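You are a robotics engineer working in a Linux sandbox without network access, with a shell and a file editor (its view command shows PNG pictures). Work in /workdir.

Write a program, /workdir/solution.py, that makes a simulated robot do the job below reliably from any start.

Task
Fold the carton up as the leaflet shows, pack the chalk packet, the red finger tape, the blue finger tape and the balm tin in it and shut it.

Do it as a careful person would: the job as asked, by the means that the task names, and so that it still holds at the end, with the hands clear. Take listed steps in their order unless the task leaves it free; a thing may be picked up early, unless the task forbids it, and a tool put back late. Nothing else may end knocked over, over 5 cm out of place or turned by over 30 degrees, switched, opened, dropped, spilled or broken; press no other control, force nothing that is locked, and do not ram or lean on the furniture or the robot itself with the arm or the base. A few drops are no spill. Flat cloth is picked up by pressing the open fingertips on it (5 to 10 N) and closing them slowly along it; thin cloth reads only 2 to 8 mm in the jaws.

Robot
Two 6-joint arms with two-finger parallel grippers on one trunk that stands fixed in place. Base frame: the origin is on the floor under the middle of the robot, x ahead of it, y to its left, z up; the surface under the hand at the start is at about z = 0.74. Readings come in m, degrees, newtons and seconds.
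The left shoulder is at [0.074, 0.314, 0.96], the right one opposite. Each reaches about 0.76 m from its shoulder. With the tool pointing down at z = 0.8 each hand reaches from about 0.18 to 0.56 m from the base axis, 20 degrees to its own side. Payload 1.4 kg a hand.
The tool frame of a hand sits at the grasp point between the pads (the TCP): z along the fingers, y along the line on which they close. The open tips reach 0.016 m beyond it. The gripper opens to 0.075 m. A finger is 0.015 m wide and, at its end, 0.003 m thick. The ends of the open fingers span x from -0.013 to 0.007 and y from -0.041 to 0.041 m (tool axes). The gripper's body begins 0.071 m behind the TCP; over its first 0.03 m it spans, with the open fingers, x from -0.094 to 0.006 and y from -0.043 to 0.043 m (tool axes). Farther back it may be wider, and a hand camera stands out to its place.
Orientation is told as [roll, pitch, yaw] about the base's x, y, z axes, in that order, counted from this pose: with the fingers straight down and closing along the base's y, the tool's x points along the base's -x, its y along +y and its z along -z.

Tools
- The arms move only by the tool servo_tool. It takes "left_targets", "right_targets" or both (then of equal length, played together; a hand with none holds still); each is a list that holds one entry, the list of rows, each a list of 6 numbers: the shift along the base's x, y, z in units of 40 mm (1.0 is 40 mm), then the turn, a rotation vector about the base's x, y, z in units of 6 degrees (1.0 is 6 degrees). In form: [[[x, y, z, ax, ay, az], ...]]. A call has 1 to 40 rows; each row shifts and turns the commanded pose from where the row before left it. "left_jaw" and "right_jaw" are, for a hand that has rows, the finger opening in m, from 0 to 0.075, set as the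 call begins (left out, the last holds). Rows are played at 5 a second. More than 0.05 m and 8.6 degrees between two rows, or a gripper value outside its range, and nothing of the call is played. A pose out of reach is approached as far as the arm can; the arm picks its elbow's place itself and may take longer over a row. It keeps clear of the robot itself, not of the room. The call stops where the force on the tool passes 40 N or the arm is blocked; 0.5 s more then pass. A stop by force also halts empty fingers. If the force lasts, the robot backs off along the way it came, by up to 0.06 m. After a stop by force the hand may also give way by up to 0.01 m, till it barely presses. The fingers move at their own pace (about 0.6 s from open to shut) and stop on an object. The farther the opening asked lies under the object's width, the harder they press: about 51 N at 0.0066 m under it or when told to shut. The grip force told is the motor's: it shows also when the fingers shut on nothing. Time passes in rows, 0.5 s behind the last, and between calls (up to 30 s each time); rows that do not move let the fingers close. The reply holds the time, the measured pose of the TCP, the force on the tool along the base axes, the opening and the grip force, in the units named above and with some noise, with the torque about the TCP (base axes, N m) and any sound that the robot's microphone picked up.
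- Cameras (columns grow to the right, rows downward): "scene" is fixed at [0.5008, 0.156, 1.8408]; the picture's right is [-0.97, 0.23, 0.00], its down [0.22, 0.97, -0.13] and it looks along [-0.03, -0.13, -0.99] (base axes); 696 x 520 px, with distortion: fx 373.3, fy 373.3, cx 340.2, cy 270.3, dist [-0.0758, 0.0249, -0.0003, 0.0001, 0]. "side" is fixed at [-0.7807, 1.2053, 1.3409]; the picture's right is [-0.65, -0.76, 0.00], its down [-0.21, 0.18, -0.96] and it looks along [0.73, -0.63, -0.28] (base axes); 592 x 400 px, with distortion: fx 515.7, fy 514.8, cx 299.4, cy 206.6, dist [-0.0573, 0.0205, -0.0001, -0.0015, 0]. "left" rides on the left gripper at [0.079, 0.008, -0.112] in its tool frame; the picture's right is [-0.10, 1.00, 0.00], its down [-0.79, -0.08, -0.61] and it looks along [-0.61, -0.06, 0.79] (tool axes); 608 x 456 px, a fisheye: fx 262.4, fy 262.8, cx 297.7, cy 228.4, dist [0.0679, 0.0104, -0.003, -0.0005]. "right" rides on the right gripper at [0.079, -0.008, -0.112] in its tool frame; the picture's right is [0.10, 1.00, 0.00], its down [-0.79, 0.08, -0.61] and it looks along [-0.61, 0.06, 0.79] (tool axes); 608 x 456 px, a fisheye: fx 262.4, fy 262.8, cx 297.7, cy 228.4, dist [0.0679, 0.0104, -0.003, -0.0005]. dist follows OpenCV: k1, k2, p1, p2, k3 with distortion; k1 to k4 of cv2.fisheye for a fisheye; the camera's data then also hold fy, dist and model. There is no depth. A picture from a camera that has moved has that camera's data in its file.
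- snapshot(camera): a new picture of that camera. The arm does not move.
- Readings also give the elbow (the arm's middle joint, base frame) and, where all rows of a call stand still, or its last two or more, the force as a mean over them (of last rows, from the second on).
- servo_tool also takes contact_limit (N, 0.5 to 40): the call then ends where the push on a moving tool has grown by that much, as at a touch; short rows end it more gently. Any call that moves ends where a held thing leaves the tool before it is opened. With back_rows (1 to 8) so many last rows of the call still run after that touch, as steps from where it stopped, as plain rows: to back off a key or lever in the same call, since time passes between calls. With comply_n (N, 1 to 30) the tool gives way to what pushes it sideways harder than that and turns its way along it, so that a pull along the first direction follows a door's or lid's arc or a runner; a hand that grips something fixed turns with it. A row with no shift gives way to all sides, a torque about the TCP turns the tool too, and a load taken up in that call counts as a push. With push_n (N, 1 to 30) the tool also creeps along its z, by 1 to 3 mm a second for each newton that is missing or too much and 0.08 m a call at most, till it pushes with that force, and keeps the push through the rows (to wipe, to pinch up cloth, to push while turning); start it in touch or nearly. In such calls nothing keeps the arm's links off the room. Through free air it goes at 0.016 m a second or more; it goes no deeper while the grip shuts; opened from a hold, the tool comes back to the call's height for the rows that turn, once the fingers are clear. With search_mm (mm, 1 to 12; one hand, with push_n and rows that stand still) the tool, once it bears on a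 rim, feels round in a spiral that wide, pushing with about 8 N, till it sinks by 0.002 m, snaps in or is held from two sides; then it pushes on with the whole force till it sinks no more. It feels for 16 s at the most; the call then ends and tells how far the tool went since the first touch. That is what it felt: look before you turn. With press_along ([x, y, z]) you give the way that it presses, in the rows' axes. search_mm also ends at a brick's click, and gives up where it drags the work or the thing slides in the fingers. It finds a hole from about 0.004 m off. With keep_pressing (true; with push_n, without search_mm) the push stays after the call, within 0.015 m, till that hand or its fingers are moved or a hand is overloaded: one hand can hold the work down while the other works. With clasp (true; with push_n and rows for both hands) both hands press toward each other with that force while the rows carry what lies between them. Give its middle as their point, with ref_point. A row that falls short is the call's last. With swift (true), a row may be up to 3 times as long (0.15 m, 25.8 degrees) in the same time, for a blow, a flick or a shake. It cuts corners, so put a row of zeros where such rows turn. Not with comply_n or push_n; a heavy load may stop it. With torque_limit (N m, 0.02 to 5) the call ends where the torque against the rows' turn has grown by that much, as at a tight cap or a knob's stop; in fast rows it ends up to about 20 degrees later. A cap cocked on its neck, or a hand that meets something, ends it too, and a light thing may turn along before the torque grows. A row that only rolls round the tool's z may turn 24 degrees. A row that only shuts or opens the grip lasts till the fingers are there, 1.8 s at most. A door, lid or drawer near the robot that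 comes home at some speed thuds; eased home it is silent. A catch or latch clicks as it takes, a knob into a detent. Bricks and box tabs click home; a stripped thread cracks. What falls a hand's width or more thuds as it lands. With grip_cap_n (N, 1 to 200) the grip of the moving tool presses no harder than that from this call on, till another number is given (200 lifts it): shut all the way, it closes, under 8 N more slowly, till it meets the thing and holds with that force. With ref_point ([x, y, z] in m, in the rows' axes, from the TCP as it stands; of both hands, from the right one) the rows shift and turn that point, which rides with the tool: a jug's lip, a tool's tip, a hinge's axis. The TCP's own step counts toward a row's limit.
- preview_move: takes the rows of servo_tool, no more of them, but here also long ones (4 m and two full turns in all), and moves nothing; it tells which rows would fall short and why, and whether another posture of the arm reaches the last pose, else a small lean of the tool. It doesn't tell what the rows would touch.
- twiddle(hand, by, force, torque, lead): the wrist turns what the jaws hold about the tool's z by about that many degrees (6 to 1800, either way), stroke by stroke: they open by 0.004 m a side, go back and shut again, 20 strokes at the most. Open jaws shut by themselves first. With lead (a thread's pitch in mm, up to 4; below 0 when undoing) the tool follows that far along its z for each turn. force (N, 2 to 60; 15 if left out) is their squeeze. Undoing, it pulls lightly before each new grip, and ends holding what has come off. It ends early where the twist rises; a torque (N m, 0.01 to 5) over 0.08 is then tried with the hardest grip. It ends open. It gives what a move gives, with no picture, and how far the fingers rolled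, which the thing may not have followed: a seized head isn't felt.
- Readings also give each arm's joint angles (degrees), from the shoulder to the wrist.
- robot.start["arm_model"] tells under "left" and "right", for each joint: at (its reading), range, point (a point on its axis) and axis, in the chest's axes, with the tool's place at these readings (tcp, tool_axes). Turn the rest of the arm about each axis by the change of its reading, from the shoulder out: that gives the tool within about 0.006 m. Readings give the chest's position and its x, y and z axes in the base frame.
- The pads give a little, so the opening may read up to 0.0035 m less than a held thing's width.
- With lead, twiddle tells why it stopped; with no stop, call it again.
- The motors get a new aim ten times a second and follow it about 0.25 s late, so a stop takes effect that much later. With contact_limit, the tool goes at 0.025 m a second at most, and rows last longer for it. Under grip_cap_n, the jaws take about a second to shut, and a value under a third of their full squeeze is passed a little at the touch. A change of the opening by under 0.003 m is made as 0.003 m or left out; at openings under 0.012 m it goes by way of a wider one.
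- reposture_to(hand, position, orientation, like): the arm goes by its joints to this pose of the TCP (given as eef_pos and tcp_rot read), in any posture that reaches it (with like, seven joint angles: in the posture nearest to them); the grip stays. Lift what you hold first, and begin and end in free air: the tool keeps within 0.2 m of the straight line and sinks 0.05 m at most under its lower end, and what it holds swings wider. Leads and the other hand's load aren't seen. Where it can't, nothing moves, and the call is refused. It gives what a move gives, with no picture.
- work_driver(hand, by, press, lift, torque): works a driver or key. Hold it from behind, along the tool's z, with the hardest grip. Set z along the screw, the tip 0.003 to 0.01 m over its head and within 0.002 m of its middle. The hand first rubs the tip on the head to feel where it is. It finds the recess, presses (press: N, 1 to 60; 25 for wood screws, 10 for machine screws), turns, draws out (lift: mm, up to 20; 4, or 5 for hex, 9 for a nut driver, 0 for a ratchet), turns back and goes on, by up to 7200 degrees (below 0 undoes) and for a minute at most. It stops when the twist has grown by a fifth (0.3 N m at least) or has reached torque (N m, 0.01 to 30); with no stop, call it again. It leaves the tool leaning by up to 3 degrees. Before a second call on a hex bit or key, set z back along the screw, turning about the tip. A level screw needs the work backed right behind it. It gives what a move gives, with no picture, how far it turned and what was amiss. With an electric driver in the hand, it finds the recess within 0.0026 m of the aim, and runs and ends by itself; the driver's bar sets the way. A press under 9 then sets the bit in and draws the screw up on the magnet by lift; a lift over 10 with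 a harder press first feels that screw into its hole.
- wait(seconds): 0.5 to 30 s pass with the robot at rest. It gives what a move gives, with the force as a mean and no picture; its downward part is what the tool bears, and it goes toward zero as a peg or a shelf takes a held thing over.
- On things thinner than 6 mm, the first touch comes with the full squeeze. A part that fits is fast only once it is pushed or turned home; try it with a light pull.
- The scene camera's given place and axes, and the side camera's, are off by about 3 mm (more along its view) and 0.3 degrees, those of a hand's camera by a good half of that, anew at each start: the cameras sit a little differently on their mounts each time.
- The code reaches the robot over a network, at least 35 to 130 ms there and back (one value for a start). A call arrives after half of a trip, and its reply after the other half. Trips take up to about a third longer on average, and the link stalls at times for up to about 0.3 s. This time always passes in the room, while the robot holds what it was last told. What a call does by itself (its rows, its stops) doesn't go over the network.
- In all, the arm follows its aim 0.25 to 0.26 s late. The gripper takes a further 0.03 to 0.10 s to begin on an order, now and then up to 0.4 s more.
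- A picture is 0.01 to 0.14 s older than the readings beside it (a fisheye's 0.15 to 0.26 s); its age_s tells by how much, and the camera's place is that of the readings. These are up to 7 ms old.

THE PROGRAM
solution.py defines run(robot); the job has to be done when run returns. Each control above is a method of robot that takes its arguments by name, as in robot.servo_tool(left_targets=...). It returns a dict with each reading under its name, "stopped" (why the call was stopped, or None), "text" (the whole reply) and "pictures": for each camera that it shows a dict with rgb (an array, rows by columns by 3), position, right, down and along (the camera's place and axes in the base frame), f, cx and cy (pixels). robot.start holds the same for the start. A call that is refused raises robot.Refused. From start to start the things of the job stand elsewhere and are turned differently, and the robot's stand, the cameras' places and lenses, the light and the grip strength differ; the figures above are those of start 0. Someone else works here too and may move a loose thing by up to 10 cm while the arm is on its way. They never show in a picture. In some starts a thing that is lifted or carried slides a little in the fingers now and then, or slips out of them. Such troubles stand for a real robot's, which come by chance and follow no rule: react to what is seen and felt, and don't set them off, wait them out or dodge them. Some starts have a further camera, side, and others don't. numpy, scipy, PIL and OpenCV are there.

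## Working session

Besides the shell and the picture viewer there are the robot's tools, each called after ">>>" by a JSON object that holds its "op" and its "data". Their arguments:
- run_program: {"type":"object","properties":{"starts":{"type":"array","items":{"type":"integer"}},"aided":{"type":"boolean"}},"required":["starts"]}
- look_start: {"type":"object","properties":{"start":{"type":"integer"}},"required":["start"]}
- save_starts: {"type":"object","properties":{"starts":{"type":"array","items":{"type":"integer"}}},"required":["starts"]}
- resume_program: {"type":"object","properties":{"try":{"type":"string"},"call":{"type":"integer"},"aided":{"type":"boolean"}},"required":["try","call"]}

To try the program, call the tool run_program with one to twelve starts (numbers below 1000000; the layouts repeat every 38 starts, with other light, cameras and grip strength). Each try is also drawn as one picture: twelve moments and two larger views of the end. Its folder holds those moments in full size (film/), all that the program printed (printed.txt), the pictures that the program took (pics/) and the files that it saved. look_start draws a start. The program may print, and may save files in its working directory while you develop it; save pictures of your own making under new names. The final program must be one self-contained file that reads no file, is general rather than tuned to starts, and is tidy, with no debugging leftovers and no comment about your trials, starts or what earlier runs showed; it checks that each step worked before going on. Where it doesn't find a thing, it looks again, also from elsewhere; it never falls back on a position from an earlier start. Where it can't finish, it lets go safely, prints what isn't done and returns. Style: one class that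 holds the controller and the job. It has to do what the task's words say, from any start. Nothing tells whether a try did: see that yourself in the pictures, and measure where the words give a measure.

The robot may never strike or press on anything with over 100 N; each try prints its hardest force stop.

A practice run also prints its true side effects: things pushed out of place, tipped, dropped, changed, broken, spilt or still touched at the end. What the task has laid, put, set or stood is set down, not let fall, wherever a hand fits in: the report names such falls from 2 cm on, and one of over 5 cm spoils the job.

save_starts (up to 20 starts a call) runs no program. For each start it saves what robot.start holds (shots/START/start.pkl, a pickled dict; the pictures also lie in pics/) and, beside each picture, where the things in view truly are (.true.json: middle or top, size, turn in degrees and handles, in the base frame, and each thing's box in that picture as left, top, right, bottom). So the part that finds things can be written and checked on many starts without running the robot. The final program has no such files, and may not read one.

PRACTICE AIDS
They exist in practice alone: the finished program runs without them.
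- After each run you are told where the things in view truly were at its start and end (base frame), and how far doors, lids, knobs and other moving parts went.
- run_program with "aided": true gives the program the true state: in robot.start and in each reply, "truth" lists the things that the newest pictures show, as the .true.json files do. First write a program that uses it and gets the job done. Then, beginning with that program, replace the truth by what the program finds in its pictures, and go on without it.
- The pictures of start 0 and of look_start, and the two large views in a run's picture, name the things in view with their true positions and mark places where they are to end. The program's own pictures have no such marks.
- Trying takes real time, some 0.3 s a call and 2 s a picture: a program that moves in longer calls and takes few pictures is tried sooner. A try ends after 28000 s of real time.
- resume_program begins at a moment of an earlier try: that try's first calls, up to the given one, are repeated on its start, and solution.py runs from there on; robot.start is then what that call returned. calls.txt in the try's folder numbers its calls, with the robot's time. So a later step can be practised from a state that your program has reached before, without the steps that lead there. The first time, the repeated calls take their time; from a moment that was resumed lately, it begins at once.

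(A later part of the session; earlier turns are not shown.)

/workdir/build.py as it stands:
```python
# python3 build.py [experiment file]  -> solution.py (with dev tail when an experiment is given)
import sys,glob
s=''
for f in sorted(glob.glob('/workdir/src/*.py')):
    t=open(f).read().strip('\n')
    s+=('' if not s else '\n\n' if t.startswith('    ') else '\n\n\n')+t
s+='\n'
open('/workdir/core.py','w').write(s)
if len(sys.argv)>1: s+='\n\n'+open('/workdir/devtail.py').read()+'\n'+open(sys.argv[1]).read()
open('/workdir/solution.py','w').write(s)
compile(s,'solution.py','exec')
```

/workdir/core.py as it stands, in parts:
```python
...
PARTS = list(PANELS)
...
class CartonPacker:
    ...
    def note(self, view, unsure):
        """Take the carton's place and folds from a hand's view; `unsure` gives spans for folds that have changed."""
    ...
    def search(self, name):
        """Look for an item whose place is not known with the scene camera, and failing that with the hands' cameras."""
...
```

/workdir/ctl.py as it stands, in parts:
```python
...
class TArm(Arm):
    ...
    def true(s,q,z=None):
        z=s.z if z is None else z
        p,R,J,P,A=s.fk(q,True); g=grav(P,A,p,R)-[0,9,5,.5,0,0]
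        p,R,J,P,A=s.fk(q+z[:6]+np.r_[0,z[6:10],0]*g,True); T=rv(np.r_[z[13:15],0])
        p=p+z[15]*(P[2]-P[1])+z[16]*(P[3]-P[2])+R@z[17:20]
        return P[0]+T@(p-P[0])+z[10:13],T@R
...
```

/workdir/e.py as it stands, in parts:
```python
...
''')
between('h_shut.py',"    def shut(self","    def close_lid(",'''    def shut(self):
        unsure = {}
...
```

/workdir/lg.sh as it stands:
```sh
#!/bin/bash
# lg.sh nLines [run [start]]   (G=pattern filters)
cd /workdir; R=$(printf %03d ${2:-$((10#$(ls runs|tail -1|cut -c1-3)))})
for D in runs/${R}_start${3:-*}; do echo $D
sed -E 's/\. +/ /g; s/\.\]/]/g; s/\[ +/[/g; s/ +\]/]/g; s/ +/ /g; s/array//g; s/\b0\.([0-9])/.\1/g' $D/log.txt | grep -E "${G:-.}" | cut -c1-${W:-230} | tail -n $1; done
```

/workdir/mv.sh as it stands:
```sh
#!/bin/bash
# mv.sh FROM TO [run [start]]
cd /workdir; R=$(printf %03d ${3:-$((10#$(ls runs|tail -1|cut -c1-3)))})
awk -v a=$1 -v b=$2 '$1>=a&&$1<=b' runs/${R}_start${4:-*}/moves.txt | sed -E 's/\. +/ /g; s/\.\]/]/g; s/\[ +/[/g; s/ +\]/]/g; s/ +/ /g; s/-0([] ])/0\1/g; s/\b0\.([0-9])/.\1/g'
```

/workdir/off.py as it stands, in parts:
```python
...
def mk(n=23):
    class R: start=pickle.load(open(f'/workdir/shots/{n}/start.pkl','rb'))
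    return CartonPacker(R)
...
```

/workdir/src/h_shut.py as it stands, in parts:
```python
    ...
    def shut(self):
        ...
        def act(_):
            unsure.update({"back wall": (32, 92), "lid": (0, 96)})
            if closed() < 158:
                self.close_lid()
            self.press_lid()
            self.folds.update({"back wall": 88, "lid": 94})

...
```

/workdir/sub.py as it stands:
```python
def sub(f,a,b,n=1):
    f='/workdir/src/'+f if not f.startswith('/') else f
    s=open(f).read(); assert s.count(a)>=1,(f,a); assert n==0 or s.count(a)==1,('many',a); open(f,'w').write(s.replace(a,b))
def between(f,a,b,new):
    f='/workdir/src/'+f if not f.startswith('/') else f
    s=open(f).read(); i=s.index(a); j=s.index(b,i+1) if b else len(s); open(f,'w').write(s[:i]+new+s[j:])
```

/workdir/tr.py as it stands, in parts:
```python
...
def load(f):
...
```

```bash
cd /workdir && sed -n 1,135p src/d_see.py; cat pe.py
```

```text
    # ------------------------------------------------------------------ seeing

    def view(self, camera):
        """A new picture, with its colours taken against the table's and the camera's true place."""
        self.call("wait", seconds=0.5)
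        view = develop(self.call("snapshot", camera=camera)["pictures"][camera])
        view.colour -= self.table_colour[camera]
        table = view.colour[(abs(view.colour) < [0.06, 0.06, 0.8]).all(2)]
        view.colour -= np.median(table, 0) if len(table) > 3000 else 0
        view.bare = self.edge + 0.012, self.foot - 0.005
        if camera in HANDS:
            self.arms[camera].droop += 0.12 * np.clip(self.load(camera) / STIFFNESS, -DEGREE, DEGREE)
            read_tcp, read_turn = self.chain(camera, self.joints(camera))[:2]
            tcp, turn = self.pose(camera)
            view.mount = read_turn.T @ (view.eye - read_tcp), read_turn.T @ view.axes
            view.eye, view.axes = tcp + turn @ (view.mount[0] + self.arms[camera].error[17:]), turn @ view.mount[1]
        return view

    def fit(self, view, place, folds, doubt, reaches, parts=PARTS):
        """Shift the camera, the carton and its folds till the rims of the parts lie on the picture's edges.

        `doubt` tells how far each may be off: the camera's place and axes, the carton's place and
        heading, the folds that are neither flat nor locked. Returns the new place and folds, and the share of the rims that fit.
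        """
        sigma = np.repeat(doubt * np.array([1, DEGREE, 1, DEGREE, DEGREE]), [3, 3, 2, 1, len(PARTS)])
        sigma[9:] *= [folds[part] != 0 and part not in self.locked for part in PARTS]
        moved = np.zeros(len(sigma))
        for reach in reaches:
            turns, shifts = panel_frames(place, folds)
            seen = seek_rims(view, turns, shifts, reach, parts)
            if seen is None:
                return place, folds, 0
            axes = np.einsum("pij,pj->pi", turns, [np.cross(panel.outward, UP) for panel in PANELS.values()])
            pivots = shifts + np.einsum("pij,pj->pi", turns, [
                panel.outward * panel.crease + UP * CARD / 2 for panel in PANELS.values()])
            swing = (np.cross(seen.points[:, None] - pivots, seen.across[:, None]) * axes).sum(2)
            jacobian = seen.scale[:, None] * sigma * np.c_[
                -seen.across, -np.cross(seen.points - view.eye, seen.across), seen.across[:, :2],
                np.cross(seen.points - shifts[0], seen.across)[:, 2], swing * CARRIES[seen.owner]]
            step, trust = np.zeros(len(sigma)), seen.found * seen.weight
            for spread in reach / 2, reach / 3, reach / 5, reach / 5:
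                weight = trust / (1 + ((seen.offset - jacobian @ step) / spread) ** 2) ** 2 / 2
                covariance = np.linalg.inv(jacobian.T @ (jacobian * weight[:, None]) + np.eye(len(sigma)))
                step = covariance @ (jacobian.T @ (weight * seen.offset) - moved)
            agree = trust @ (abs(seen.offset - jacobian @ step) < 1.2)
            moved, step = moved + step, step * sigma
            view.eye, view.axes = view.eye + step[:3], spin(step[3:6]) @ view.axes
            view.doubt = (covariance * np.outer(sigma, sigma))[:6, :6]
            place = place + step[6:9] / [1, 1, DEGREE]
            folds = {part: folds[part] + change / DEGREE for part, change in zip(PARTS, step[9:])}
        return place, folds, agree / max(110, seen.weight @ np.maximum(seen.clear, seen.found))

    def find_folds(self, view, place, folds, spans, parts):
        """The folds, within their spans, at which the parts' rims agree best with the picture."""
        def score(trial):
            seen = seek_rims(view, *panel_frames(place, trial), coarse, parts)
            agree = seen.weight @ (seen.found * (1 - (seen.offset / (coarse + 1)) ** 2) - 0.4 * seen.clear) if seen else 0
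            return agree - 0.02 * sum(abs(trial[part] - folds[part]) for part in spans)

        coarse = 2.0 * len(spans)
        grid = product(*(np.arange(low, high + 1, coarse) for low, high in spans.values()))
        return max(({**folds, **dict(zip(spans, angles))} for angles in grid), key=score)

    def note(self, view, unsure):
        """Take the carton's place and folds from a hand's view; `unsure` gives spans for folds that have changed."""
        def carried(roots):
            return [part for part in PARTS if any(hangs_on(part, root) for root in roots)]

        def sought(place, folds):
            view.eye, view.axes = camera
            place, folds, _ = self.fit(view, place, folds, [0.001, 0.2, 0.015, 4, 2], (16, 10, 6, 3), sure)
            for number, spans in enumerate(searches):
                later = carried([part for others in searches[number + 1:] for part in others])
                folds = self.find_folds(view, place, folds, spans, [part for part in carried(spans) if part not in later])
            view.eye, view.axes = camera
            place, folds, share = self.fit(view, place, folds, [0.001, 0.2, 0.005, 1, 4], (6, 4, 3, 2))
            return share - 0.08 * (np.linalg.norm((place - self.place)[:2]) > 0.04), place, folds, view.eye, view.axes

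        # Two folds in a row are sought together; otherwise each by itself, from the base outward.
        searches = [unsure] if len(unsure) == 2 else [{part: span} for part, span in unsure.items()]
        sure = [part for part in PARTS if part not in carried(unsure)]
        guesses = [self.folds] + [{**self.folds, **{part: np.interp(share, [0, 1], span) for part, span in unsure.items()}}
                                  for share in (0.25, 0.45, 0.65) if unsure]
        camera, headings = (view.eye, view.axes), self.place[2] + np.arange(-36, 37, 3)
        best = sought(self.place, self.folds)
        for guess in guesses:
            if best[0] < FAIR_FIT + 0.14:
                view.eye, view.axes = camera
                place = match(view, card_solids(guess), "table", self.place, 0.14, headings, 0.004)[1]
                best = max(best, sought(place, guess), key=lambda entry: entry[0])
        self.misses = self.misses + 1 if best[0] < FAIR_FIT else 0
        if self.misses:
            self.place, self.folds = self.find_carton(self.overview(), guesses, headings)
            raise Fault("the carton does not look as expected")
        _, self.place, self.folds, view.eye, view.axes = best

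    def overview(self):
        """Two views of the scene camera; the arms hide different parts of the table in them."""
        views = []
        for aside in 0.13, HOME[1]:
            for hand in HANDS:
                self.rise(hand, TABLE + 0.19)
            self.move({hand: Way(np.r_[HOME[0], aside * side, TABLE + 0.19], DOWN) for hand, side in HANDS.items()},
                      step=0.03, degrees=7)
            views.append(self.view("scene"))
        return views

    def find_carton(self, views, guesses, headings):
        """The carton's place in the scene camera's views, and the best of the guesses of its folds."""
        found = [(*match(view, card_solids(folds), "table", TABLE_MIDDLE, (0.25, 0.35), headings, 0.008), view, folds)
                 for view in views for folds in guesses]
        score, place, view, folds = max(found, key=lambda entry: entry[0])
        if score < 0.5:
            raise Fault("the carton is not to be seen")
        return self.fit(view, place, folds, [0, 0, 0.02, 5, 5], (6, 3, 2))[0], folds

    def find_item(self, view, name, centre, span, cell):
        """The item's place, if the view shows it within the span of the centre."""
        item = ITEMS[name]
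        score, place = match(view, item.solids, "ground", centre, span,
                             [0] if item.round else np.arange(0, 360, 10), cell, item.height)
        if score > 0.6:
            return match(view, item.solids, "ground", place, 3 * cell,
                         place[2] + ([0] if item.round else np.arange(-8, 9, 2)), cell / 2, item.height)
        return 0, None

    def find_items(self, views, names):
        for name in names:
            score, place = max((self.find_item(view, name, TABLE_MIDDLE, (0.36, 0.62), 0.003) for view in views),
                               key=lambda entry: entry[0])
            if score > 0.65:
                self.items[name] = place

    def survey(self):
        """Find the blank, the things, the table's near edge, the wall on the right and the leaflet's foot."""
# draw views with the ESTIMATED state after note(): python3 pe.py RUN_startN:call ...
from tr import *
C=mk(); ims=[]
for a in sys.argv[1:]:
    r,k=a.split(':'); f=glob.glob(f'runs/{r}/p{int(k):04d}*.pkl')[0]; v,d=load(f)
    c=C; c.place,c.folds=d['place'],dict(d['folds']); c.overview=lambda:0; c.find_carton=lambda *v:(c.place,c.folds); rec=[]
    def fit(*a):
        r=type(c).fit(c,*a); rec.append((r[2],r[0],r[1],a[0].eye,a[0].axes,len(a[4])==4 and a[4][0]==6)); return r
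    c.fit=fit
    try: c.note(v,d['unsure'] or {})
    except Fault: pass
    q,place,folds,v.eye,v.axes,_=max((r for r in rec if r[-1]),key=lambda r:r[0])
    print(a,round(q,2),*[f"{''.join(w[0] for w in p.split())}={folds[p]:.0f}/{d['ang'].get(p,0):.0f}" for p in PARTS[1:]])
    ims.append(draw(v,place,folds,text=a[4:]))
sheet(ims,min(2 if len(ims)==4 else 3,len(ims)),sc=.8 if len(ims)>2 else 1)
```

```bash
cd /workdir && sed -n 60,281p src/a_shape.py
```

```text
            rows += [[*(a + (b - a) * (k + 0.5) / count), z, *unit(b - a), 0, number]
                     for k in range(count) for z in (0, CARD)]
    return np.array(rows)


PANELS = blank()
PARTS = list(PANELS)
FACES = np.array([faces(panel.outline) for panel in PANELS.values()])
RIMS = rims(PANELS)


def disc(radius):
    return [(radius * cos(angle), radius * sin(angle)) for angle in range(0, 360, 20)]


def ring(colour):
    return [(colour, prism(disc(0.024), 0, 0.02)), ("ground", prism(disc(0.0135), 0.02, 0.02))]


# The things to pack; a slot is given in the base frame's axes, from the middle of the carton.
Item = namedtuple("Item", "solids height radius round hand slot")
ITEMS = {
    "chalk packet": Item([("white", prism(strip(-0.025, 0.025, 0.0375), 0, 0.024)),
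                          ("blue", prism(strip(-0.025, -0.008, 0.0375), 0.024, 0.024))],
                         0.024, 0.045, False, "left", (-0.041, -0.029)),
    "red finger tape": Item(ring("red"), 0.02, 0.024, True, "left", (0.043, -0.03)),
    "blue finger tape": Item(ring("blue"), 0.02, 0.024, True, "right", (-0.038, 0.033)),
    "balm tin": Item([("green", prism(disc(0.025), 0, 0.02))], 0.02, 0.025, True, "right", (0.038, 0.033))}


def hangs_on(part, other):
    return part == other or part is not None and hangs_on(PANELS[part].parent, other)


CARRIES = np.array([[hangs_on(part, other) for other in PARTS] for part in PARTS])


def panel_frames(place, folds):
    """The turns and shifts that take the panels from the flat blank to where they are."""
    turns, shifts = [about(UP, place[2])], [np.r_[place[:2], TABLE]]
    for part in PARTS[1:]:
        panel = PANELS[part]
        turn, shift = turns[PARTS.index(panel.parent)], shifts[PARTS.index(panel.parent)]
        fold = about(np.cross(panel.outward, UP), folds[part])
        pivot = panel.outward * panel.crease + UP * CARD / 2
        turns.append(turn @ fold)
        shifts.append(shift + turn @ (pivot - fold @ pivot))
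    return np.array(turns), np.array(shifts)


def card_solids(folds):
    """The carton as coloured solids, in its own frame."""
    turns, shifts = panel_frames(np.zeros(3), folds)
    return [("card", prism(panel.outline, 0, CARD) @ turn.T + shift - TABLE * UP)
            for panel, turn, shift in zip(PANELS.values(), turns, shifts)]


def first_hit(eye, targets, turns, shifts):
    """The number of the panel that the eye sees in the direction of each target, or -1."""
    normals = np.einsum("pij,pfj->pfi", turns, FACES[..., :3])
    gap = FACES[..., 3] + np.einsum("pfi,pi->pf", normals, shifts - eye)
    rate = (normals.reshape(-1, 3) @ (targets - eye).T).reshape(*gap.shape, -1)
    reach = gap[..., None] / np.where(rate == 0, 1e-12, rate)
    enter, leave = np.where(rate < 0, reach, 0).max(1), np.where(rate >= 0, reach, np.inf).min(1)
    enter[enter >= leave] = np.inf
    return np.where(np.isfinite(enter.min(0)), enter.argmin(0), -1)


def develop(picture):
    """A view: the camera's data, and the logarithms of red over green, blue over green, and brightness."""
    light = np.log(cv2.GaussianBlur(picture["rgb"].astype(np.float32), (0, 0), 0.7) + 2)
    return SimpleNamespace(
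        colour=np.dstack([light[..., 0] - light[..., 1], light[..., 2] - light[..., 1], light.mean(2)]),
        eye=np.array(picture["position"], float),
        axes=square(np.array([picture[way] for way in ("right", "down", "along")]).T),
        focal=np.array([picture["f"], picture.get("fy", picture["f"])]), centre=np.array([picture["cx"], picture["cy"]]),
        dist=picture.get("dist", [0] * 5), fisheye=picture.get("model") == "fisheye")


def table_colour(view):
    """Whatever a camera's cast, the table is the greenest surface ahead of the robot."""
    colours = read(view, project(view, TABLE_GRID[45:90, 60:260])).reshape(3, -1).T
    colours = colours[colours[:, 2] > np.percentile(colours[:, 2], 90) - 1.2]
    green = -colours[:, :2].sum(1)
    return np.median(colours[green >= np.percentile(green, 85)], 0)


def project(view, points):
    """Pixels of points in the base frame."""
    x, y, z = np.moveaxis((points - view.eye) @ view.axes, -1, 0)
    k = view.dist
    if view.fisheye:
        radius = np.hypot(x, y) + 1e-12
        angle = np.arctan2(radius, z)
        scale = angle * np.polyval([*k[::-1], 1], np.minimum(angle, 1.5) ** 2) / radius
        flat = x * scale, y * scale
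    else:
        x, y = np.clip([x, y] / np.maximum(z, 1e-3), -2, 2)
        r2 = x * x + y * y
        scale = np.polyval([k[4], k[1], k[0], 1], r2)
        flat = (x * scale + 2 * k[2] * x * y + k[3] * (r2 + 2 * x * x),
                y * scale + 2 * k[3] * x * y + k[2] * (r2 + 2 * y * y))
    return np.stack(flat, -1) * view.focal + view.centre


def read(view, pixels):
    """Redness, blueness and brightness, against the table's, at a 2-D array of pixels."""
    return np.moveaxis(cv2.remap(view.colour, pixels.astype(np.float32), None, cv2.INTER_LINEAR,
                                 borderValue=(0, 0, -9)), -1, 0)


def ramp(value, zero, one):
    return np.clip((value - zero) / (one - zero), 0, 1)


def warmth(colour):
    """0 on the table, 1 on card."""
    return (colour[0] - colour[1]) / 0.39


def likeness(colour, kind):
    """How much, from 0 to 1, colours look like a kind of surface."""
    red, blue, bright = colour
    if kind == "ground":
        return np.maximum(likeness(colour, "table"), likeness(colour, "card"))
    return ramp(bright, -1.7, -1.4) * {
        "table": lambda: ramp(abs(red), 0.11, 0.07) * ramp(abs(blue), 0.11, 0.07),
        "card": lambda: ramp(warmth(colour), 0.45, 0.7) * ramp(blue + 0.15 * red, 0.05, 0.01),
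        "white": lambda: ramp(abs(red - 0.16), 0.1, 0.06) * ramp(blue, 0, 0.04) * ramp(bright, -0.7, -0.45),
        "blue": lambda: ramp(blue - red, 0.17, 0.33),
        "red": lambda: ramp(red, 0.3, 0.5) * ramp(blue + 0.15 * red, 0.01, 0.05),
        "green": lambda: ramp(red, -0.1, -0.2) * ramp(blue, -0.02, -0.07),
    }[kind]()


def chart(views, kind):
    """Where on the table's grid any of the views shows a kind of surface."""
    return np.max([cv2.blur(likeness(read(view, project(view, TABLE_GRID)), kind), (3, 3)) for view in views], 0) > 0.6


def patches(mask, width, depth):
    """Those connected patches of a mask on the table's grid that hold a block of this size, in cells."""
    mask = mask.astype(np.uint8)
    labels = cv2.connectedComponents(mask)[1]
    return np.isin(labels, labels[cv2.erode(mask, np.ones((depth, width)), borderValue=0) > 0])


def match(view, solids, around, centre, span, headings, cell, height=0.0):
    """Where on the table, within span of centre, the view best shows coloured convex solids.

    The solids are (kind, corners), later ones hiding earlier ones, and stand on the kind `around`.
    Returns the score, from 0 to 1, and the place (x, y, heading).
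    """
    level = TABLE + height
    middle = np.r_[centre[:2], level]
    shadows = []
    for heading in headings:
        corners = [np.r_[centre[:2], TABLE] + solid @ about(UP, heading).T - view.eye for _, solid in solids]
        shadows.append([(view.eye + part / np.maximum(part[:, 2:] / (level - view.eye[2]), 0.1) - middle)[:, :2] / cell
                        for part in corners])
    band = max(2, round(0.008 / cell))
    half = np.ceil(np.abs(np.vstack(sum(shadows, []))).max(0).clip(0, 0.4 / cell)).astype(int) + band + 1
    room = np.ceil(np.ones(2) * span / cell).astype(int)
    grid = np.stack(np.meshgrid(*[np.arange(-n, n + 1) * cell for n in half + room], 0), -1)[:, :, 0]
    colour = read(view, project(view, middle + grid))
    kinds = list(dict.fromkeys([around] + [kind for kind, _ in solids]))
    maps = [likeness(colour, kind).astype(np.float32) for kind in kinds]
    best = 0, np.r_[centre[:2], headings[0]]
    for heading, shadow in zip(headings, shadows):
        labels = np.zeros(2 * half[::-1] + 1, np.uint8)
        for (kind, _), outline in zip(solids, shadow):
            hull = cv2.convexHull(np.round((outline + half) * 16).astype(np.int32))
            cv2.fillConvexPoly(labels, hull, kinds.index(kind), shift=4)
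        near = cv2.dilate(labels, np.ones((2 * band + 1,) * 2)) > 0
        masks = [((labels == number) & near).astype(np.float32) for number in range(len(kinds))]
        score = np.prod([cv2.matchTemplate(seen, mask / max(1, mask.sum()), cv2.TM_CCORR).clip(0)
                         for seen, mask in zip(maps, masks)], 0) ** (1 / len(kinds))
        _, top, _, where = cv2.minMaxLoc(score)
        if top > best[0]:
            best = top, np.r_[centre[:2] + (where - room) * cell, heading]
    return best


def seek_rims(view, turns, shifts, reach, parts=PARTS):
    """Find the picture's edges within `reach` pixels of those rims of the parts that should show."""
    rims = RIMS[np.isin(RIMS[:, 6], [PARTS.index(part) for part in parts])]
    owner = rims[:, 6].astype(int)
    points = np.einsum("nij,nj->ni", turns[owner], rims[:, :3]) + shifts[owner]
    along = np.einsum("nij,nj->ni", turns[owner], rims[:, 3:6])
    across = np.cross(points - view.eye, along)
    across /= np.linalg.norm(across, axis=1)[:, None] + 1e-12
    hits = np.array([first_hit(view.eye, points + across * step, turns, shifts) for step in (-3e-4, 3e-4)])
    # Card that faces up is brighter than card that stands; against the table its colour tells.
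    facing = turns[:, 2, 2] * np.sign(((view.eye - shifts) * turns[:, :, 2]).sum(1))
    shade, outer = np.diff(np.maximum(facing, 0)[hits], axis=0)[0], (hits < 0).any(0)
    sign = np.where(outer, np.sign(hits[1] - hits[0]), np.sign(shade))
    keep = (hits == owner).any(0) & (outer | (abs(shade) > 0.4))
    if not keep.any():
        return None
    owner, points, along, outer = owner[keep], points[keep], along[keep], outer[keep]
    across = (across * sign[:, None])[keep]
    pixels = project(view, points)
    normal, tangent = ((project(view, points + 1e-4 * way) - pixels) * 1e4 for way in (across, along))
    scale, length = np.linalg.norm(normal, axis=1), np.linalg.norm(tangent, axis=1) + 1e-9
    steps = np.arange(-reach - 3, reach + 3.1, 0.5)
    line = pixels[:, None] + steps[:, None] * (normal / scale[:, None])[:, None]
    colour = np.mean([read(view, line + k * (tangent / length[:, None])[:, None]) for k in (-1.5, 0, 1.5)], 0)
    card, table = likeness(colour, "card"), likeness(colour, "table")
    behind = view.eye[0] + (points - view.eye)[:, 0] * (view.eye[2] - TABLE) / (view.eye - points)[:, 2]
    on_table = (view.bare[0] < behind) & (behind < view.bare[1])
    beyond = np.where(on_table[:, None], table, ramp(warmth(colour), 0.55, 0.35))
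    signal = np.where(outer[:, None], warmth(colour) / 0.5, colour[2] / 0.2)
    slope = signal[:, 9:-3] - signal[:, 3:-9]
    strength = slope * card[:, 12:] * np.where(outer[:, None], beyond, card)[:, :-12]
    rows, best = np.arange(len(points)), strength.argmax(1)
    before, top, after = (slope[rows, np.clip(best + k, 0, slope.shape[1] - 1)] for k in (-1, 0, 1))
    fine = np.clip(0.5 * (after - before) / np.maximum(2 * top - before - after, 1e-6), -1, 1)
    return SimpleNamespace(
        owner=owner, points=points, across=across, scale=scale, pixels=pixels,
        offset=steps[6:-6][best] + fine / 2, found=ramp(strength[rows, best], 0.3, 0.9),
        clear=np.minimum(np.maximum(card, beyond)[:, 0], np.maximum(card, table)[:, -1]),
        weight=np.minimum(1, length / scale * 1.3))
```

```bash
cd /workdir && python3 build.py && python3 pe.py 123_start65:1841 123_start70:1684
```

```text
123_start65:1841 0.75 fw=88/89 wt=90/94 iw=90/85 bw=87/88 l=94/94 f=50/85 rs=91/90 rfe=90/90 rbe=86/89 rw=98/90 ls=91/90 lfe=90/90 lbe=91/89 lw=94/94
123_start70:1684 0.66 fw=88/89 wt=90/94 iw=90/86 bw=87/88 l=92/95 f=53/85 rs=90/90 rfe=90/90 rbe=89/89 rw=98/91 ls=92/90 lfe=90/90 lbe=89/89 lw=96/95
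```

View /workdir/m1.png

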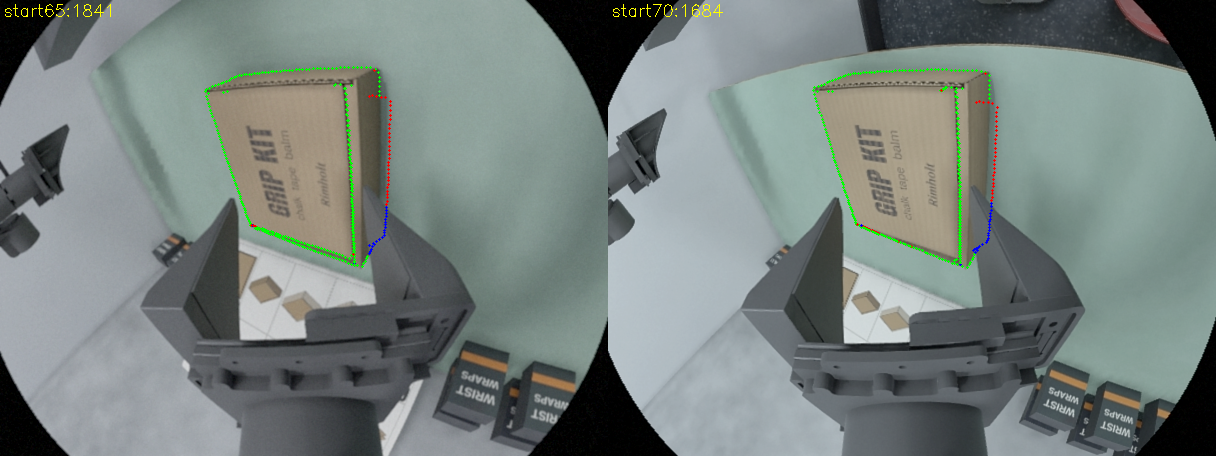

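```bash
cd /workdir && python3 - <<'E'
from sub import *
sub('h_shut.py','''            self.folds.update({"back wall": 88, "lid": 94})''','''            self.folds.update({"back wall": 88, "lid": 94, "flap": 85})''')
E
python3 build.py; cat tr.py | head -40; cat > sh1.py <<'E'
from tr import *
import os
C=mk()
for f in sorted(glob.glob('runs/*/p1*le.uns')):
    u=pickle.load(open(f,'rb'))
    if not u or 'lid' not in u or int(f[5:8])<80: continue
    v,d=load(f[:-3]+'pkl'); c=C; c.place,c.folds=d['place'],dict(d['folds']); c.folds['flap']=85
    c.locked=[p for p in PARTS if re.search("front|top|inner|side",p)]; c.folds.update(dict.fromkeys(c.locked,90.))
    c.overview=lambda:0; c.find_carton=lambda *v:(c.place,c.folds); ok=''
    try: c.note(v,u)
    except Fault: ok='FAULT'
    print(f[5:-4],ok,*[f"{c.folds[p]:.0f}/{d['ang'].get(p,0):.0f}" for p in ('back wall','lid','flap')],end=' | ')
E
python3 sh1.py
```

```text
from off import *
import glob,time,os
def load(f):
    d=pickle.load(open(f,'rb')); rgb=cv2.imread(f[:-3]+'png')[...,::-1]
    light=np.log(cv2.GaussianBlur(rgb.astype(np.float32),(0,0),.7)+2)
    v=SimpleNamespace(**d['view']); v.colour=np.dstack([light[...,0]-light[...,1],light[...,2]-light[...,1],light.mean(2)])-d['table']; v.rgb=rgb
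    if 'seed' in d or os.environ.get('NEW'):
        t=v.colour[(abs(v.colour)<[.06,.06,.8]).all(2)]; v.colour=v.colour-(np.median(t,0) if len(t)>3000 else 0)
    v.colour=v.colour.astype(np.float32)
    if not hasattr(v,'bare'): v.bare=getattr(v,'edge',0),9
    d['unsure']=pickle.load(open(f[:-3]+'uns','rb')) if os.path.exists(f[:-3]+'uns') else None
    return v,d
def draw(v,place,folds,sc=1,text=''):
    im=np.ascontiguousarray(np.clip(255*(v.rgb[...,::-1]/255.)**.75,0,255).astype(np.uint8)); im=cv2.resize(im,None,fx=sc,fy=sc,interpolation=cv2.INTER_CUBIC)
    s=seek_rims(v,*panel_frames(place,folds),2)
    if s:
        for p,f,cl in zip(s.pixels,s.found,s.clear): cv2.circle(im,tuple(((p+.5)*sc).astype(int).tolist()),1,(0,255,0) if f>.5 else (0,0,255) if cl>.5 else (255,0,0),-1)
    cv2.putText(im,text,(3,16),0,.55,(0,255,255),1)
    return im
def sheet(ims,cols,out='m1.png',sc=1):
    H=max(i.shape[0] for i in ims);W=max(i.shape[1] for i in ims)
    ims=[cv2.copyMakeBorder(i,0,H-i.shape[0],0,W-i.shape[1],0) for i in ims]
    while len(ims)%cols: ims.append(ims[0]*0)
    cv2.imwrite(out,cv2.resize(np.vstack([np.hstack(ims[i:i+cols]) for i in range(0,len(ims),cols)]),None,fx=sc,fy=sc,interpolation=cv2.INTER_AREA))
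081_start43/p1741le  84/88 97/94 85/85 | 092_start47/p1803le  83/88 98/95 85/85 | 092_start53/p1794le  84/88 97/94 85/85 | 099_start39/p1701le  85/88 96/94 85/86 | 099_start40/p1705le  87/87 94/94 85/85 | 099_start40/p1724le  86/87 95/94 85/86 | 099_start40/p1743le  86/87 95/93 85/86 | 099_start40/p1762le  86/87 95/93 85/86 | 099_start41/p1926le  86/89 95/94 85/86 | 099_start44/p1706le  85/88 96/94 85/86 | 099_start45/p1736le  84/88 97/94 85/86 | 099_start64/p1769le  85/88 96/93 85/86 | 108_start46/p1857le  88/87 95/95 85/85 | 108_start48/p1721le  86/88 95/93 85/86 | 108_start54/p1891le  86/88 94/93 85/87 | 108_start55/p1802le  86/88 95/94 85/86 | 108_start61/p1807le  84/88 97/94 85/86 | 108_start62/p1763le  85/88 96/94 85/86 | 123_start65/p1841le  85/88 97/94 85/85 | 123_start65/p1860le  87/88 95/95 85/85 | 123_start65/p1879le  85/88 96/94 85/86 | 123_start65/p1898le  87/88 95/95 85/85 | 123_start65/p1917le  85/88 96/94 85/86 | 123_start66/p1777le  85/88 96/94 85/86 | 123_start66/p1796le  85/88 96/94 85/86 | 123_start69/p1886le  86/88 96/94 85/86 | 123_start69/p1905le  86/88 95/94 85/86 | 123_start70/p1684le  84/88 97/95 85/85 | 123_start71/p1662le  84/88 97/94 85/86 | 123_start72/p1878le  87/88 94/93 85/86 | 123_start73/p1781le  85/88 96/94 85/86 | 123_start75/p1829le  87/88 95/95 85/85 | 
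```

```bash
cd /workdir && cat src/g_pack.py; sed -n 135,218p src/d_see.py
```

```text
    # ------------------------------------------------------------------ the things

    def in_the_way(self, name, point):
        """Whether the item, at this point, would be under the blank on its route, or under a hand that reaches far."""
        room = ITEMS[name].radius + 0.045
        for place in self.route:
            x, y = (about(UP, -place[2]) @ np.r_[point[:2] - place[:2], 0])[:2]
            if np.hypot(max(0, abs(x) - 0.135), max(0, y - 0.31, -0.17 - y)) < room:
                return True
        return any(np.linalg.norm((place + 0.17 * self.homeward(ITEMS[other].hand, place) - point)[:2]) < room
                   for other, place in self.items.items() if other != name and self.distance(other) > 0.64)

    def make_room(self):
        """Set aside the things that lie where the carton is to be slid and folded, and slide it there."""
        self.route = [self.place + np.r_[self.first_bench[:2] - self.place[:2], wrap(self.bench[2] - self.place[2])] * part
                      for part in np.linspace(0.2, 1, 5)] + [self.bench]
        for name in sorted(ITEMS, key=self.distance):
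            self.clear_away(name)
        self.bring(self.first_bench[0])
        self.route = [self.bench]

    def clear_away(self, name):
        def look():
            self.search(name)
            if self.in_the_way(name, self.items[name]):
                self.close_look(name)

        self.persist(f"the {name} cannot be moved out of the way", look,
                     lambda: not self.in_the_way(name, self.items[name]), lambda _: self.set_aside(name), 5)

    def distance(self, name):
        """How far the item lies from its arm's foot."""
        return np.linalg.norm(self.items.get(name, TABLE_MIDDLE)[:2] - self.arms[ITEMS[name].hand].points[0, :2])

    def search(self, name):
        """Look for an item whose place is not known with the scene camera, and failing that with the hands' cameras."""
        if name not in self.items:
            self.find_items(self.overview(), [name])
        for (hand, side), y, x in product(HANDS.items(), (0.34, 0.18), (0.3, 0.47)):
            if name not in self.items:
                self.withdraw(self.other(hand))
                self.travel(hand, Way(np.array([x, side * y, TABLE + 0.17]), slant(-X, 20)), JAW)
                self.find_items([self.view(hand)], [name])
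        if name not in self.items:
            raise Fault(f"the {name} is nowhere to be seen")

    def grasps(self, name, lean, skews):
        """The ways of taking the item, with this lean, that keep the hand off the other things."""
        item, place = ITEMS[name], self.items[name]
        homeward = self.homeward(item.hand, place)
        if item.round:
            cameras = [about(UP, angle) @ homeward for angle in (0, 30, -30, 60, -60, 90, -90)]
        else:
            lengthwise = about(UP, place[2]) @ X
            cameras = [about(UP, skew) @ lengthwise * sign for skew in skews for sign in (1, -1)]
            cameras = [camera for camera in cameras if camera @ homeward > -0.3]
        point = np.r_[place[:2], TABLE + 0.006]
        short = ramp(lean, 44, 54) * 0.012        # at full stretch the fingertips take the item short of its middle
        ways = [Way(point + short * (camera + UP / 2), slant(camera, lean)) for camera in cameras]
        return [way for way in ways if self.spares(name, way)]

    def spares(self, name, way):
        """Whether the low parts of the hand stay clear of the other items."""
        low = hull(way)[hull(way)[:, 2] < TABLE + 0.045, :2]
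        return all(np.linalg.norm(low - place[:2], axis=1).min() > ITEMS[other].radius + 0.012
                   for other, place in self.items.items() if other != name)

    def reachable(self, hand, way):
        return not self.hindrance(hand, [raised(way, TABLE + 0.055), way], elbow=28)

    def close_look(self, name):
        """Find the item anew from just over it; someone may have moved it."""
        hand = ITEMS[name].hand
        self.withdraw(self.other(hand))
        for _ in range(3):
            self.search(name)
            place = self.items[name]
            cameras = [about(UP, angle) @ self.homeward(hand, place) for angle in (0, 50, -50, 90, -90)]
            over = (Way(np.r_[place[:2], TABLE + 0.09] + camera * short, slant(camera, lean)) for camera in cameras
                    for lean, short in ((10, 0), (0, -0.03), (25, 0.01), (35, 0.04), (45, 0.08), (45, 0.16)))
            self.travel(hand, self.choose(hand, ([way] for way in over))[0], JAW)
            seen = self.find_item(self.view(hand), name, place, 0.13, 0.002)[1]
            if seen is None:
                del self.items[name]
                continue
            self.items[name] = seen
            if np.linalg.norm((seen - place)[:2]) < 0.04:
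                return
        raise Fault(f"the {name} is not to be seen from close by")

    def carry(self, name, take, put):
        """Take the item at one point of a path and set it down at another, or else back where it was."""
        hand = ITEMS[name].hand

        def held():
            return 0.04 < self.width(hand) < 0.058

        def set_down(way):
            self.rise(hand, TABLE + 0.03)
            for step in self.lifted(hand, way, self.clearance(self.aim(hand).at, way.at)), way:
                if held():
                    self.travel(hand, step)
            if held():
                self.items[name] = np.r_[way.at[:2], np.degrees(np.arctan2(way.turn[1, 1], way.turn[0, 1])) + 90]
            self.grip(hand, self.width(hand) + 0.011 if held() else JAW, cap=200, rows=4)
            self.rise(hand, TABLE + 0.07)

        self.travel(hand, take, JAW)
        if self.place_of(hand)[2] > take.at[2] + 0.005:       # an outstretched arm sticks on its way down
            self.move({hand: take._replace(force=-3 * UP)})
            if self.place_of(hand)[2] > take.at[2] + 0.009:
                raise Fault(f"a finger has come down on the {name}")
        self.grip(hand, 0, cap=9, rows=7)
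        for way in put, put, take, take:
            try:
                return set_down(way)
            except Fault as fault:
                print("Trying again:", fault)
                for each in self.lost:
                    self.take_over(each)
        raise Fault(f"the {name} cannot be set down")

    def free_spots(self, name):
        """Places on the bare table, in easy reach and out of the way, nearest to the item first."""
        hand = ITEMS[name].hand
        bare = cv2.erode(self.ground.astype(np.uint8), np.ones((19, 19))) > 0
        spots = TABLE_GRID[::3, ::3][bare[::3, ::3]]
        reach = np.linalg.norm((spots - self.arms[hand].points[0])[:, :2], axis=1)
        spots = spots[(reach < 0.53) & (spots[:, 0] > 0.33) & (spots[:, 1] > self.wall + 0.08)]
        for other, place in self.items.items():
            if other != name:
                spots = spots[np.linalg.norm(spots[:, :2] - place[:2], axis=1) > ITEMS[other].radius + 0.075]
        spots = spots[np.argsort(np.linalg.norm(spots[:, :2] - self.items[name][:2], axis=1))]
        return [spot for spot in spots
                if not any(self.in_the_way(name, spot + 0.012 * way) for way in (X, Y, -X, -Y))][:40:4]

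    def set_aside(self, name):
        """Move the item to a free spot, from where it is easily taken."""
        hand, spots = ITEMS[name].hand, self.free_spots(name)
        takes = ((way, lean) for skews, lean in product(([0], [12, -12], [24, -24]), (5, 20, 35, 44, 48, 51, 54))
                 for way in self.grasps(name, lean, skews) if self.reachable(hand, way))
        take = None
        for take, lean in takes:
            for spot in spots:
                put = Way(spot + (take.at[2] - TABLE - 0.001) * UP, slant(self.homeward(hand, spot), lean))
                if self.spares(name, put) and self.reachable(hand, put):
                    return self.carry(name, take, put)
        if take or ITEMS[name].round:
            raise Fault(f"the {name} cannot be set aside")
        self.draw_near(name)

    def draw_near(self, name):
        """Slide a packet that cannot be taken where it lies toward the arm, under a fingertip."""
        item, place = ITEMS[name], self.items[name]
        homeward = self.homeward(item.hand, place)
        top = np.r_[place[:2], TABLE + item.height] + homeward * 0.012
        pull = 2 * homeward - 5 * UP
        start, end = self.choose(item.hand, ([Way(top + homeward * slide, slant(homeward, lean - 120 * slide), pull)
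                                              for slide in (0, 0.1)] for lean in (24, 36, 45, 52, 56)), elbow=28)
        self.travel(item.hand, Way(top + 0.005 * UP, start.turn), 0)
        self.move({item.hand: [start._replace(force=-5 * UP), end, end._replace(force=-5 * UP), raised(end, TABLE + 0.06)]},
                  step=0.006)
        self.items[name] = place + np.r_[homeward[:2] * 0.07, 0]

    def pack(self):
        for name in ITEMS:
            self.pack_item(name)

    def packed(self, name):
        x, y = (about(UP, -self.place[2]) @ np.r_[self.items[name][:2] - self.place[:2], 0])[:2]
        return abs(x) < 0.08 and abs(y) < 0.065

    def gap(self, name, points):
        """How far the points lie from the item."""
        item, place = ITEMS[name], self.items[name]
        offsets = abs((points - np.r_[place[:2], TABLE]) @ about(UP, place[2]))[:, :2]
        if item.round:
            return np.linalg.norm(offsets, axis=1) - item.radius
        return np.linalg.norm((offsets - item.solids[0][1].max(0)[:2]).clip(0), axis=1)

    def slot(self, name):
        """The item's own place in the carton, or the nearest one where it and the fingers have room."""
        grid = np.array([ITEMS[name].slot, *product(np.linspace(-0.052, 0.052, 27), np.linspace(-0.04, 0.04, 21))])
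        spots = self.at(0, 0) - grid @ [self.robotward, self.near * self.lidward]
        cost = np.linalg.norm(grid - grid[0], axis=1)
        for other in filter(self.packed, set(self.items) - {name}):
            for along, room in (0, 0.031), (0.031, 0.01), (-0.031, 0.01):
                cost += 30 * (room - self.gap(other, spots + along * self.robotward)).clip(0)
        return spots[cost.argmin()]

    def pack_item(self, name):
        item, hand = ITEMS[name], ITEMS[name].hand

        def look():
            self.withdraw(self.other(hand))
            self.look_in(hand)
            seen = self.find_item(self.inside, name, self.slot(name), 0.03, 0.001)[1]
            if seen is None:
                self.close_look(name)
            else:
                self.items[name] = seen

        def act(_):
            for lean, swerve in product((8, 17, 26, 32, 38), (0, 25) if item.round else (0,)):
                camera = self.outward(hand) * cos(swerve) + self.robotward * sin(swerve) if item.round else self.robotward
                put = Way(self.slot(name) + (0.005 + CARD) * UP, slant(camera, lean))
                take = next((way for way in self.grasps(name, lean, [0]) if self.reachable(hand, way)), None)
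                if take and self.reachable(hand, put):
                    return self.carry(name, take, put)
            self.set_aside(name)

        self.persist(f"the {name} does not get into the carton", look, lambda: self.packed(name), act, 8)

    def look_in(self, hand):
        turn = slant(self.robotward, 5, -self.outward(hand), 15)
        self.inside = self.peer(hand, Way(self.at(0, 0, 0.12) + self.outward(hand) * 0.01 - self.robotward * 0.02, turn), {})
        """Find the blank, the things, the table's near edge, the wall on the right and the leaflet's foot."""
        views = self.overview()
        self.place = self.find_carton(views, [self.folds], np.arange(0, 360, 4))[0]
        self.find_items(views, ITEMS)
        table, card, white = (chart(views, kind) for kind in ("table", "card", "white"))
        for name, place in self.items.items():
            card |= np.linalg.norm(TABLE_GRID[..., :2] - place[:2], axis=2) < ITEMS[name].radius + 0.012
        self.ground = patches(cv2.dilate((table | card).astype(np.uint8), np.ones((3, 3))), 19, 19)
        x, y = TABLE_GRID[..., 0], TABLE_GRID[..., 1]
        table = patches(table & self.ground, 7, 7)
        self.edge = np.percentile(np.where(table, x, 1).min(0)[abs(y[0]) < 0.55], 12) - 0.005
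        self.wall = np.percentile(np.where(table, y, 0).min(1)[abs(x[:, 0] - self.edge - 0.22) < 0.2], 15) - 0.005
        paper = white & ~self.ground & (x > self.place[0] + 0.14) & (abs(y) < 0.33)
        self.leaflet = TABLE_GRID[patches(cv2.morphologyEx(paper.astype(np.uint8), cv2.MORPH_CLOSE, np.ones((7, 7))), 40, 5)]
        ahead = self.leaflet[:, 0]
        self.foot = np.percentile(ahead[ahead < ahead.min() + 0.04], 5) if len(ahead) else np.inf

    def plan_work(self):
        """Choose where the carton is folded, with its lid to the nearer side, and which hand takes which end."""
        lid_left = cos(self.place[2]) > 0
        self.front, self.back = ("right", "left") if lid_left else ("left", "right")
        self.near = -1 if lid_left else 1       # the side of the carton's own x that faces the robot
        y = max(-0.055, self.wall + 0.44) if lid_left else max(0.055, self.wall + 0.535)
        self.bench = np.array([max(np.clip(self.foot - 0.145, 0.395, 0.41), self.edge + 0.07), y, 0 if lid_left else 180])
        self.first_bench = np.r_[max(np.clip(self.foot - 0.165, 0.35, 0.385), self.edge + 0.04), self.bench[1:]]

    def viewpoint(self, hand, spread, high):
        """A pose, drawn at random, from which the hand sees the blank: all of it from high up, or as at work."""
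        side, homeward = HANDS[hand], self.homeward(hand, self.at(0, 0.07))
        for _ in range(100):
            x, y, z, roll, lean, tilt = spread.uniform([-0.1, -0.08, 0.06, -25, 0, -25], [0.11, 0.22, 0.13, 115, 30, 45])
            point, camera = np.r_[self.bench[:2] + [x, side * y], TABLE], about(UP, -side * roll) @ -X
            if high:
                camera = about(UP, roll - 45) @ homeward
                point, z, lean, tilt = self.at(0, 0.07) + camera * (0.1 + x) + homeward * y / 2, 0.2, lean / 2, tilt / 2
            way = raised(Way(point, slant(camera, lean, side * np.cross(UP, camera), tilt)), TABLE + z)
            if self.clear_of_room(way._replace(at=way.at + 0.03 * X)) and not self.hindrance(hand, [way], 50):
                return way
        raise Fault(f"the {hand} hand cannot get over the blank")

    def calibrate(self, hand, spread):
        """Learn how the arm is off its told model, from its camera's views of the flat blank."""
        def misfit(error):
            rows = []
            for q, view, weight in sights:
                tcp, turn = self.true_pose(hand, q, error * ARM_ERROR)
                eye = tcp + turn @ (view.mount[0] + (error * ARM_ERROR)[17:])
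                rows.append(weight @ np.r_[eye - view.eye, between(view.axes, turn @ view.mount[1])])
            return np.r_[np.ravel(rows), error]

        arm, sights = self.arms[hand], []
        arm.error = np.zeros(len(ARM_ERROR))
        for _ in range(2 * SIGHTS):
            high = len(sights) < 5
            self.move({hand: self.viewpoint(hand, spread, high)}, step=0.025, degrees=7)
            view = self.view(hand)
            if high:
                seen = match(view, card_solids(self.folds), "table", self.place, 0.08,
                             self.place[2] + np.arange(-12, 13, 2), 0.004)[1]
                twist = about(UP, self.place[2] - seen[2])
                view.eye, view.axes = np.r_[self.place[:2], 0] + twist @ (view.eye - np.r_[seen[:2], 0]), twist @ view.axes
            if self.fit(view, self.place, self.folds, [0.015, 4, 0, 0, 0], (20, 14, 10, 6, 3, 2))[2] < FAIR_FIT:
                continue
            weight = np.linalg.inv(np.linalg.cholesky(view.doubt + np.diag(UNEXPLAINED ** 2)))
            sights.append((self.joints(hand) - FLEX * self.load(hand), view, weight))
            if len(sights) in (2, 5, 9, 15, SIGHTS):
                result = least_squares(misfit, arm.error / ARM_ERROR, loss="soft_l1", f_scale=1.5, max_nfev=20)
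                arm.error = result.x * ARM_ERROR
            if len(sights) == SIGHTS:
                return np.median(abs(result.fun)) < 1.5
        return False

    def get_bearings(self):
        def learn(attempt):
            self.survey()
            self.plan_work()
            for hand in list(unlearnt):
                if self.calibrate(hand, np.random.default_rng(attempt)):
                    unlearnt.remove(hand)
                self.withdraw(hand)
                self.ground |= chart([self.view(hand)], "table")

        unlearnt = list(HANDS)
        self.persist("the cameras do not agree on where the carton is", lambda: None, lambda: not unlearnt, learn, 3)
```

```bash
cd /workdir && awk '/#### pack_item chalk/{f=1} f' runs/099_start57/log.txt | sed -E 's/  +/ /g' | cut -c1-170 | head -16; ./mv.sh 1530 1580 99 57 | head -14; G='survey|foot' ./lg.sh 3 99 57; python3 - <<'E'
import json,glob,numpy as np
out=[]
for d in sorted(glob.glob('/workdir/shots/*'),key=lambda d:int(d.split('/')[-1])):
    n=int(d.split('/')[-1])
    if n>=38: continue
    f=glob.glob(d+'/pics/*scene*.true.json')+glob.glob(d+'/*scene*.true.json')
    if not f: continue
    T=json.load(open(f[0])); T=T if isinstance(T,list) else T.get('things',T)
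    for t in T:
        if t['name']=='chalk packet':
            c=np.array(t['centre'][:2])-[.074,.314]; a=np.degrees(np.arctan2(c[1],c[0])); out.append((round(np.linalg.norm(c),3),n,int(abs((t['yaw']-a+90)%180-90))))
print(sorted(out)[::-1][:14])
E
```

```text
1515 #### pack_item chalk packet t=1616 real=1358
1528 le [0.412 0.056] 182.2 q=0.64 e=[-0.4 -2. 0.2] lfe=84/90
1528 item chal 0.00 None 
1533 item chal 0.89 [ 0.737 0.413 282. ] e=[-0. 3.] z=0.752 tilt=0
1533 > set_aside chalk packet
1533 > draw_near chalk packet
1547 le [0.411 0.054] 182.1 q=0.69 e=[-1.1 -3.7 0.1] lfe=84/90
1547 item chal 0.00 None 
1552 item chal 0.88 [ 0.745 0.414 282. ] e=[1. 3.] z=0.752 tilt=0
1557 item chal 0.87 [ 0.743 0.414 282. ] e=[-1. 3.] z=0.752 tilt=0
1557 > set_aside chalk packet
1557 > draw_near chalk packet
1571 le [0.411 0.054] 182.1 q=0.69 e=[-1. -4. 0.1] lfe=84/90
1571 item chal 0.00 None 
1576 item chal 0.88 [ 0.745 0.414 280. ] e=[1. 2.] z=0.752 tilt=0
1581 item chal 0.87 [ 0.743 0.414 280. ] e=[-1. 2.] z=0.752 tilt=0
1531 l [-258 -334 95] err [-1.6 1.8 5.1] dr [0 0 0] F [2 0 -2] w 74.5 g .1
1536 l [-326 -344 56] err [-.5 .7 5.7] dr [0 0 0] F [0 0 -1] w .0 g 45.7
1538 l [-323 -346 27] err [-4.4 2.6 -2] dr [0 0 0] F [-2 -1 1] w .0 g 45.9
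1540 l [-225 -331 53] err [-2.3 .6 -6.9] dr [0 1 0] F [0 0 1] w .0 g 45.4
1543 l [-226 -332 73] err [-1.2 1.3 -4.2] dr [0 0 0] F [0 0 1] w .0 g 46.0
1545 l [-16 -13 118] err [-3.7 2.8 -2.1] dr [0 0 0] F [0 0 0] w 74.5 g .1
1550 l [-230 -335 94] err [.3 2.1 4.4] dr [0 0 0] F [1 0 -1] w 74.5 g .0
1555 l [-266 -340 95] err [-1.6 2.6 5] dr [0 0 0] F [2 0 -2] w 74.5 g .0
1560 l [-331 -349 55] err [-2.2 3 4.6] dr [0 0 0] F [1 0 -1] w .0 g 45.6
1562 l [-334 -350 35] err [.4 3.2 5.9] dr [0 -1 0] F [1 0 -1] w .0 g 45.5
1564 l [-231 -335 52] err [-2.5 1.8 -7.5] dr [0 1 0] F [-1 0 2] w .0 g 46.2
1567 l [-232 -336 71] err [-2.4 2.1 -6.1] dr [0 1 0] F [-1 -1 2] w .0 g 46.0
1569 l [-20 -11 122] err [-.5 .5 1.7] dr [0 0 0] F [0 0 0] w 74.9 g .1
1574 l [-236 -332 95] err [.4 -1.5 4.6] dr [0 0 0] F [1 0 -1] w 74.9 g .1
runs/099_start57
8 survey [.523 .139 147.648] off [1.102 4.896] edge .350 wall -.490 {'chal': ([.74, .41, 282]), 'red ': ([.45, .38, 0]), 'blue': ([.5 , -.22, 0]), 'balm': ([.74, -.26, 0])}
8 foot .755 bench [.42 .055 180] [.39 .055 180]
[(np.float64(0.668), 19, 85), (np.float64(0.645), 37, 8), (np.float64(0.601), 20, 9), (np.float64(0.597), 15, 53), (np.float64(0.579), 8, 13), (np.float64(0.573), 11, 31), (np.float64(0.572), 32, 85), (np.float64(0.569), 28, 16), (np.float64(0.568), 16, 75), (np.float64(0.565), 26, 68), (np.float64(0.565), 12, 69), (np.float64(0.558), 13, 47), (np.float64(0.546), 33, 88), (np.float64(0.532), 36, 15)]
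```

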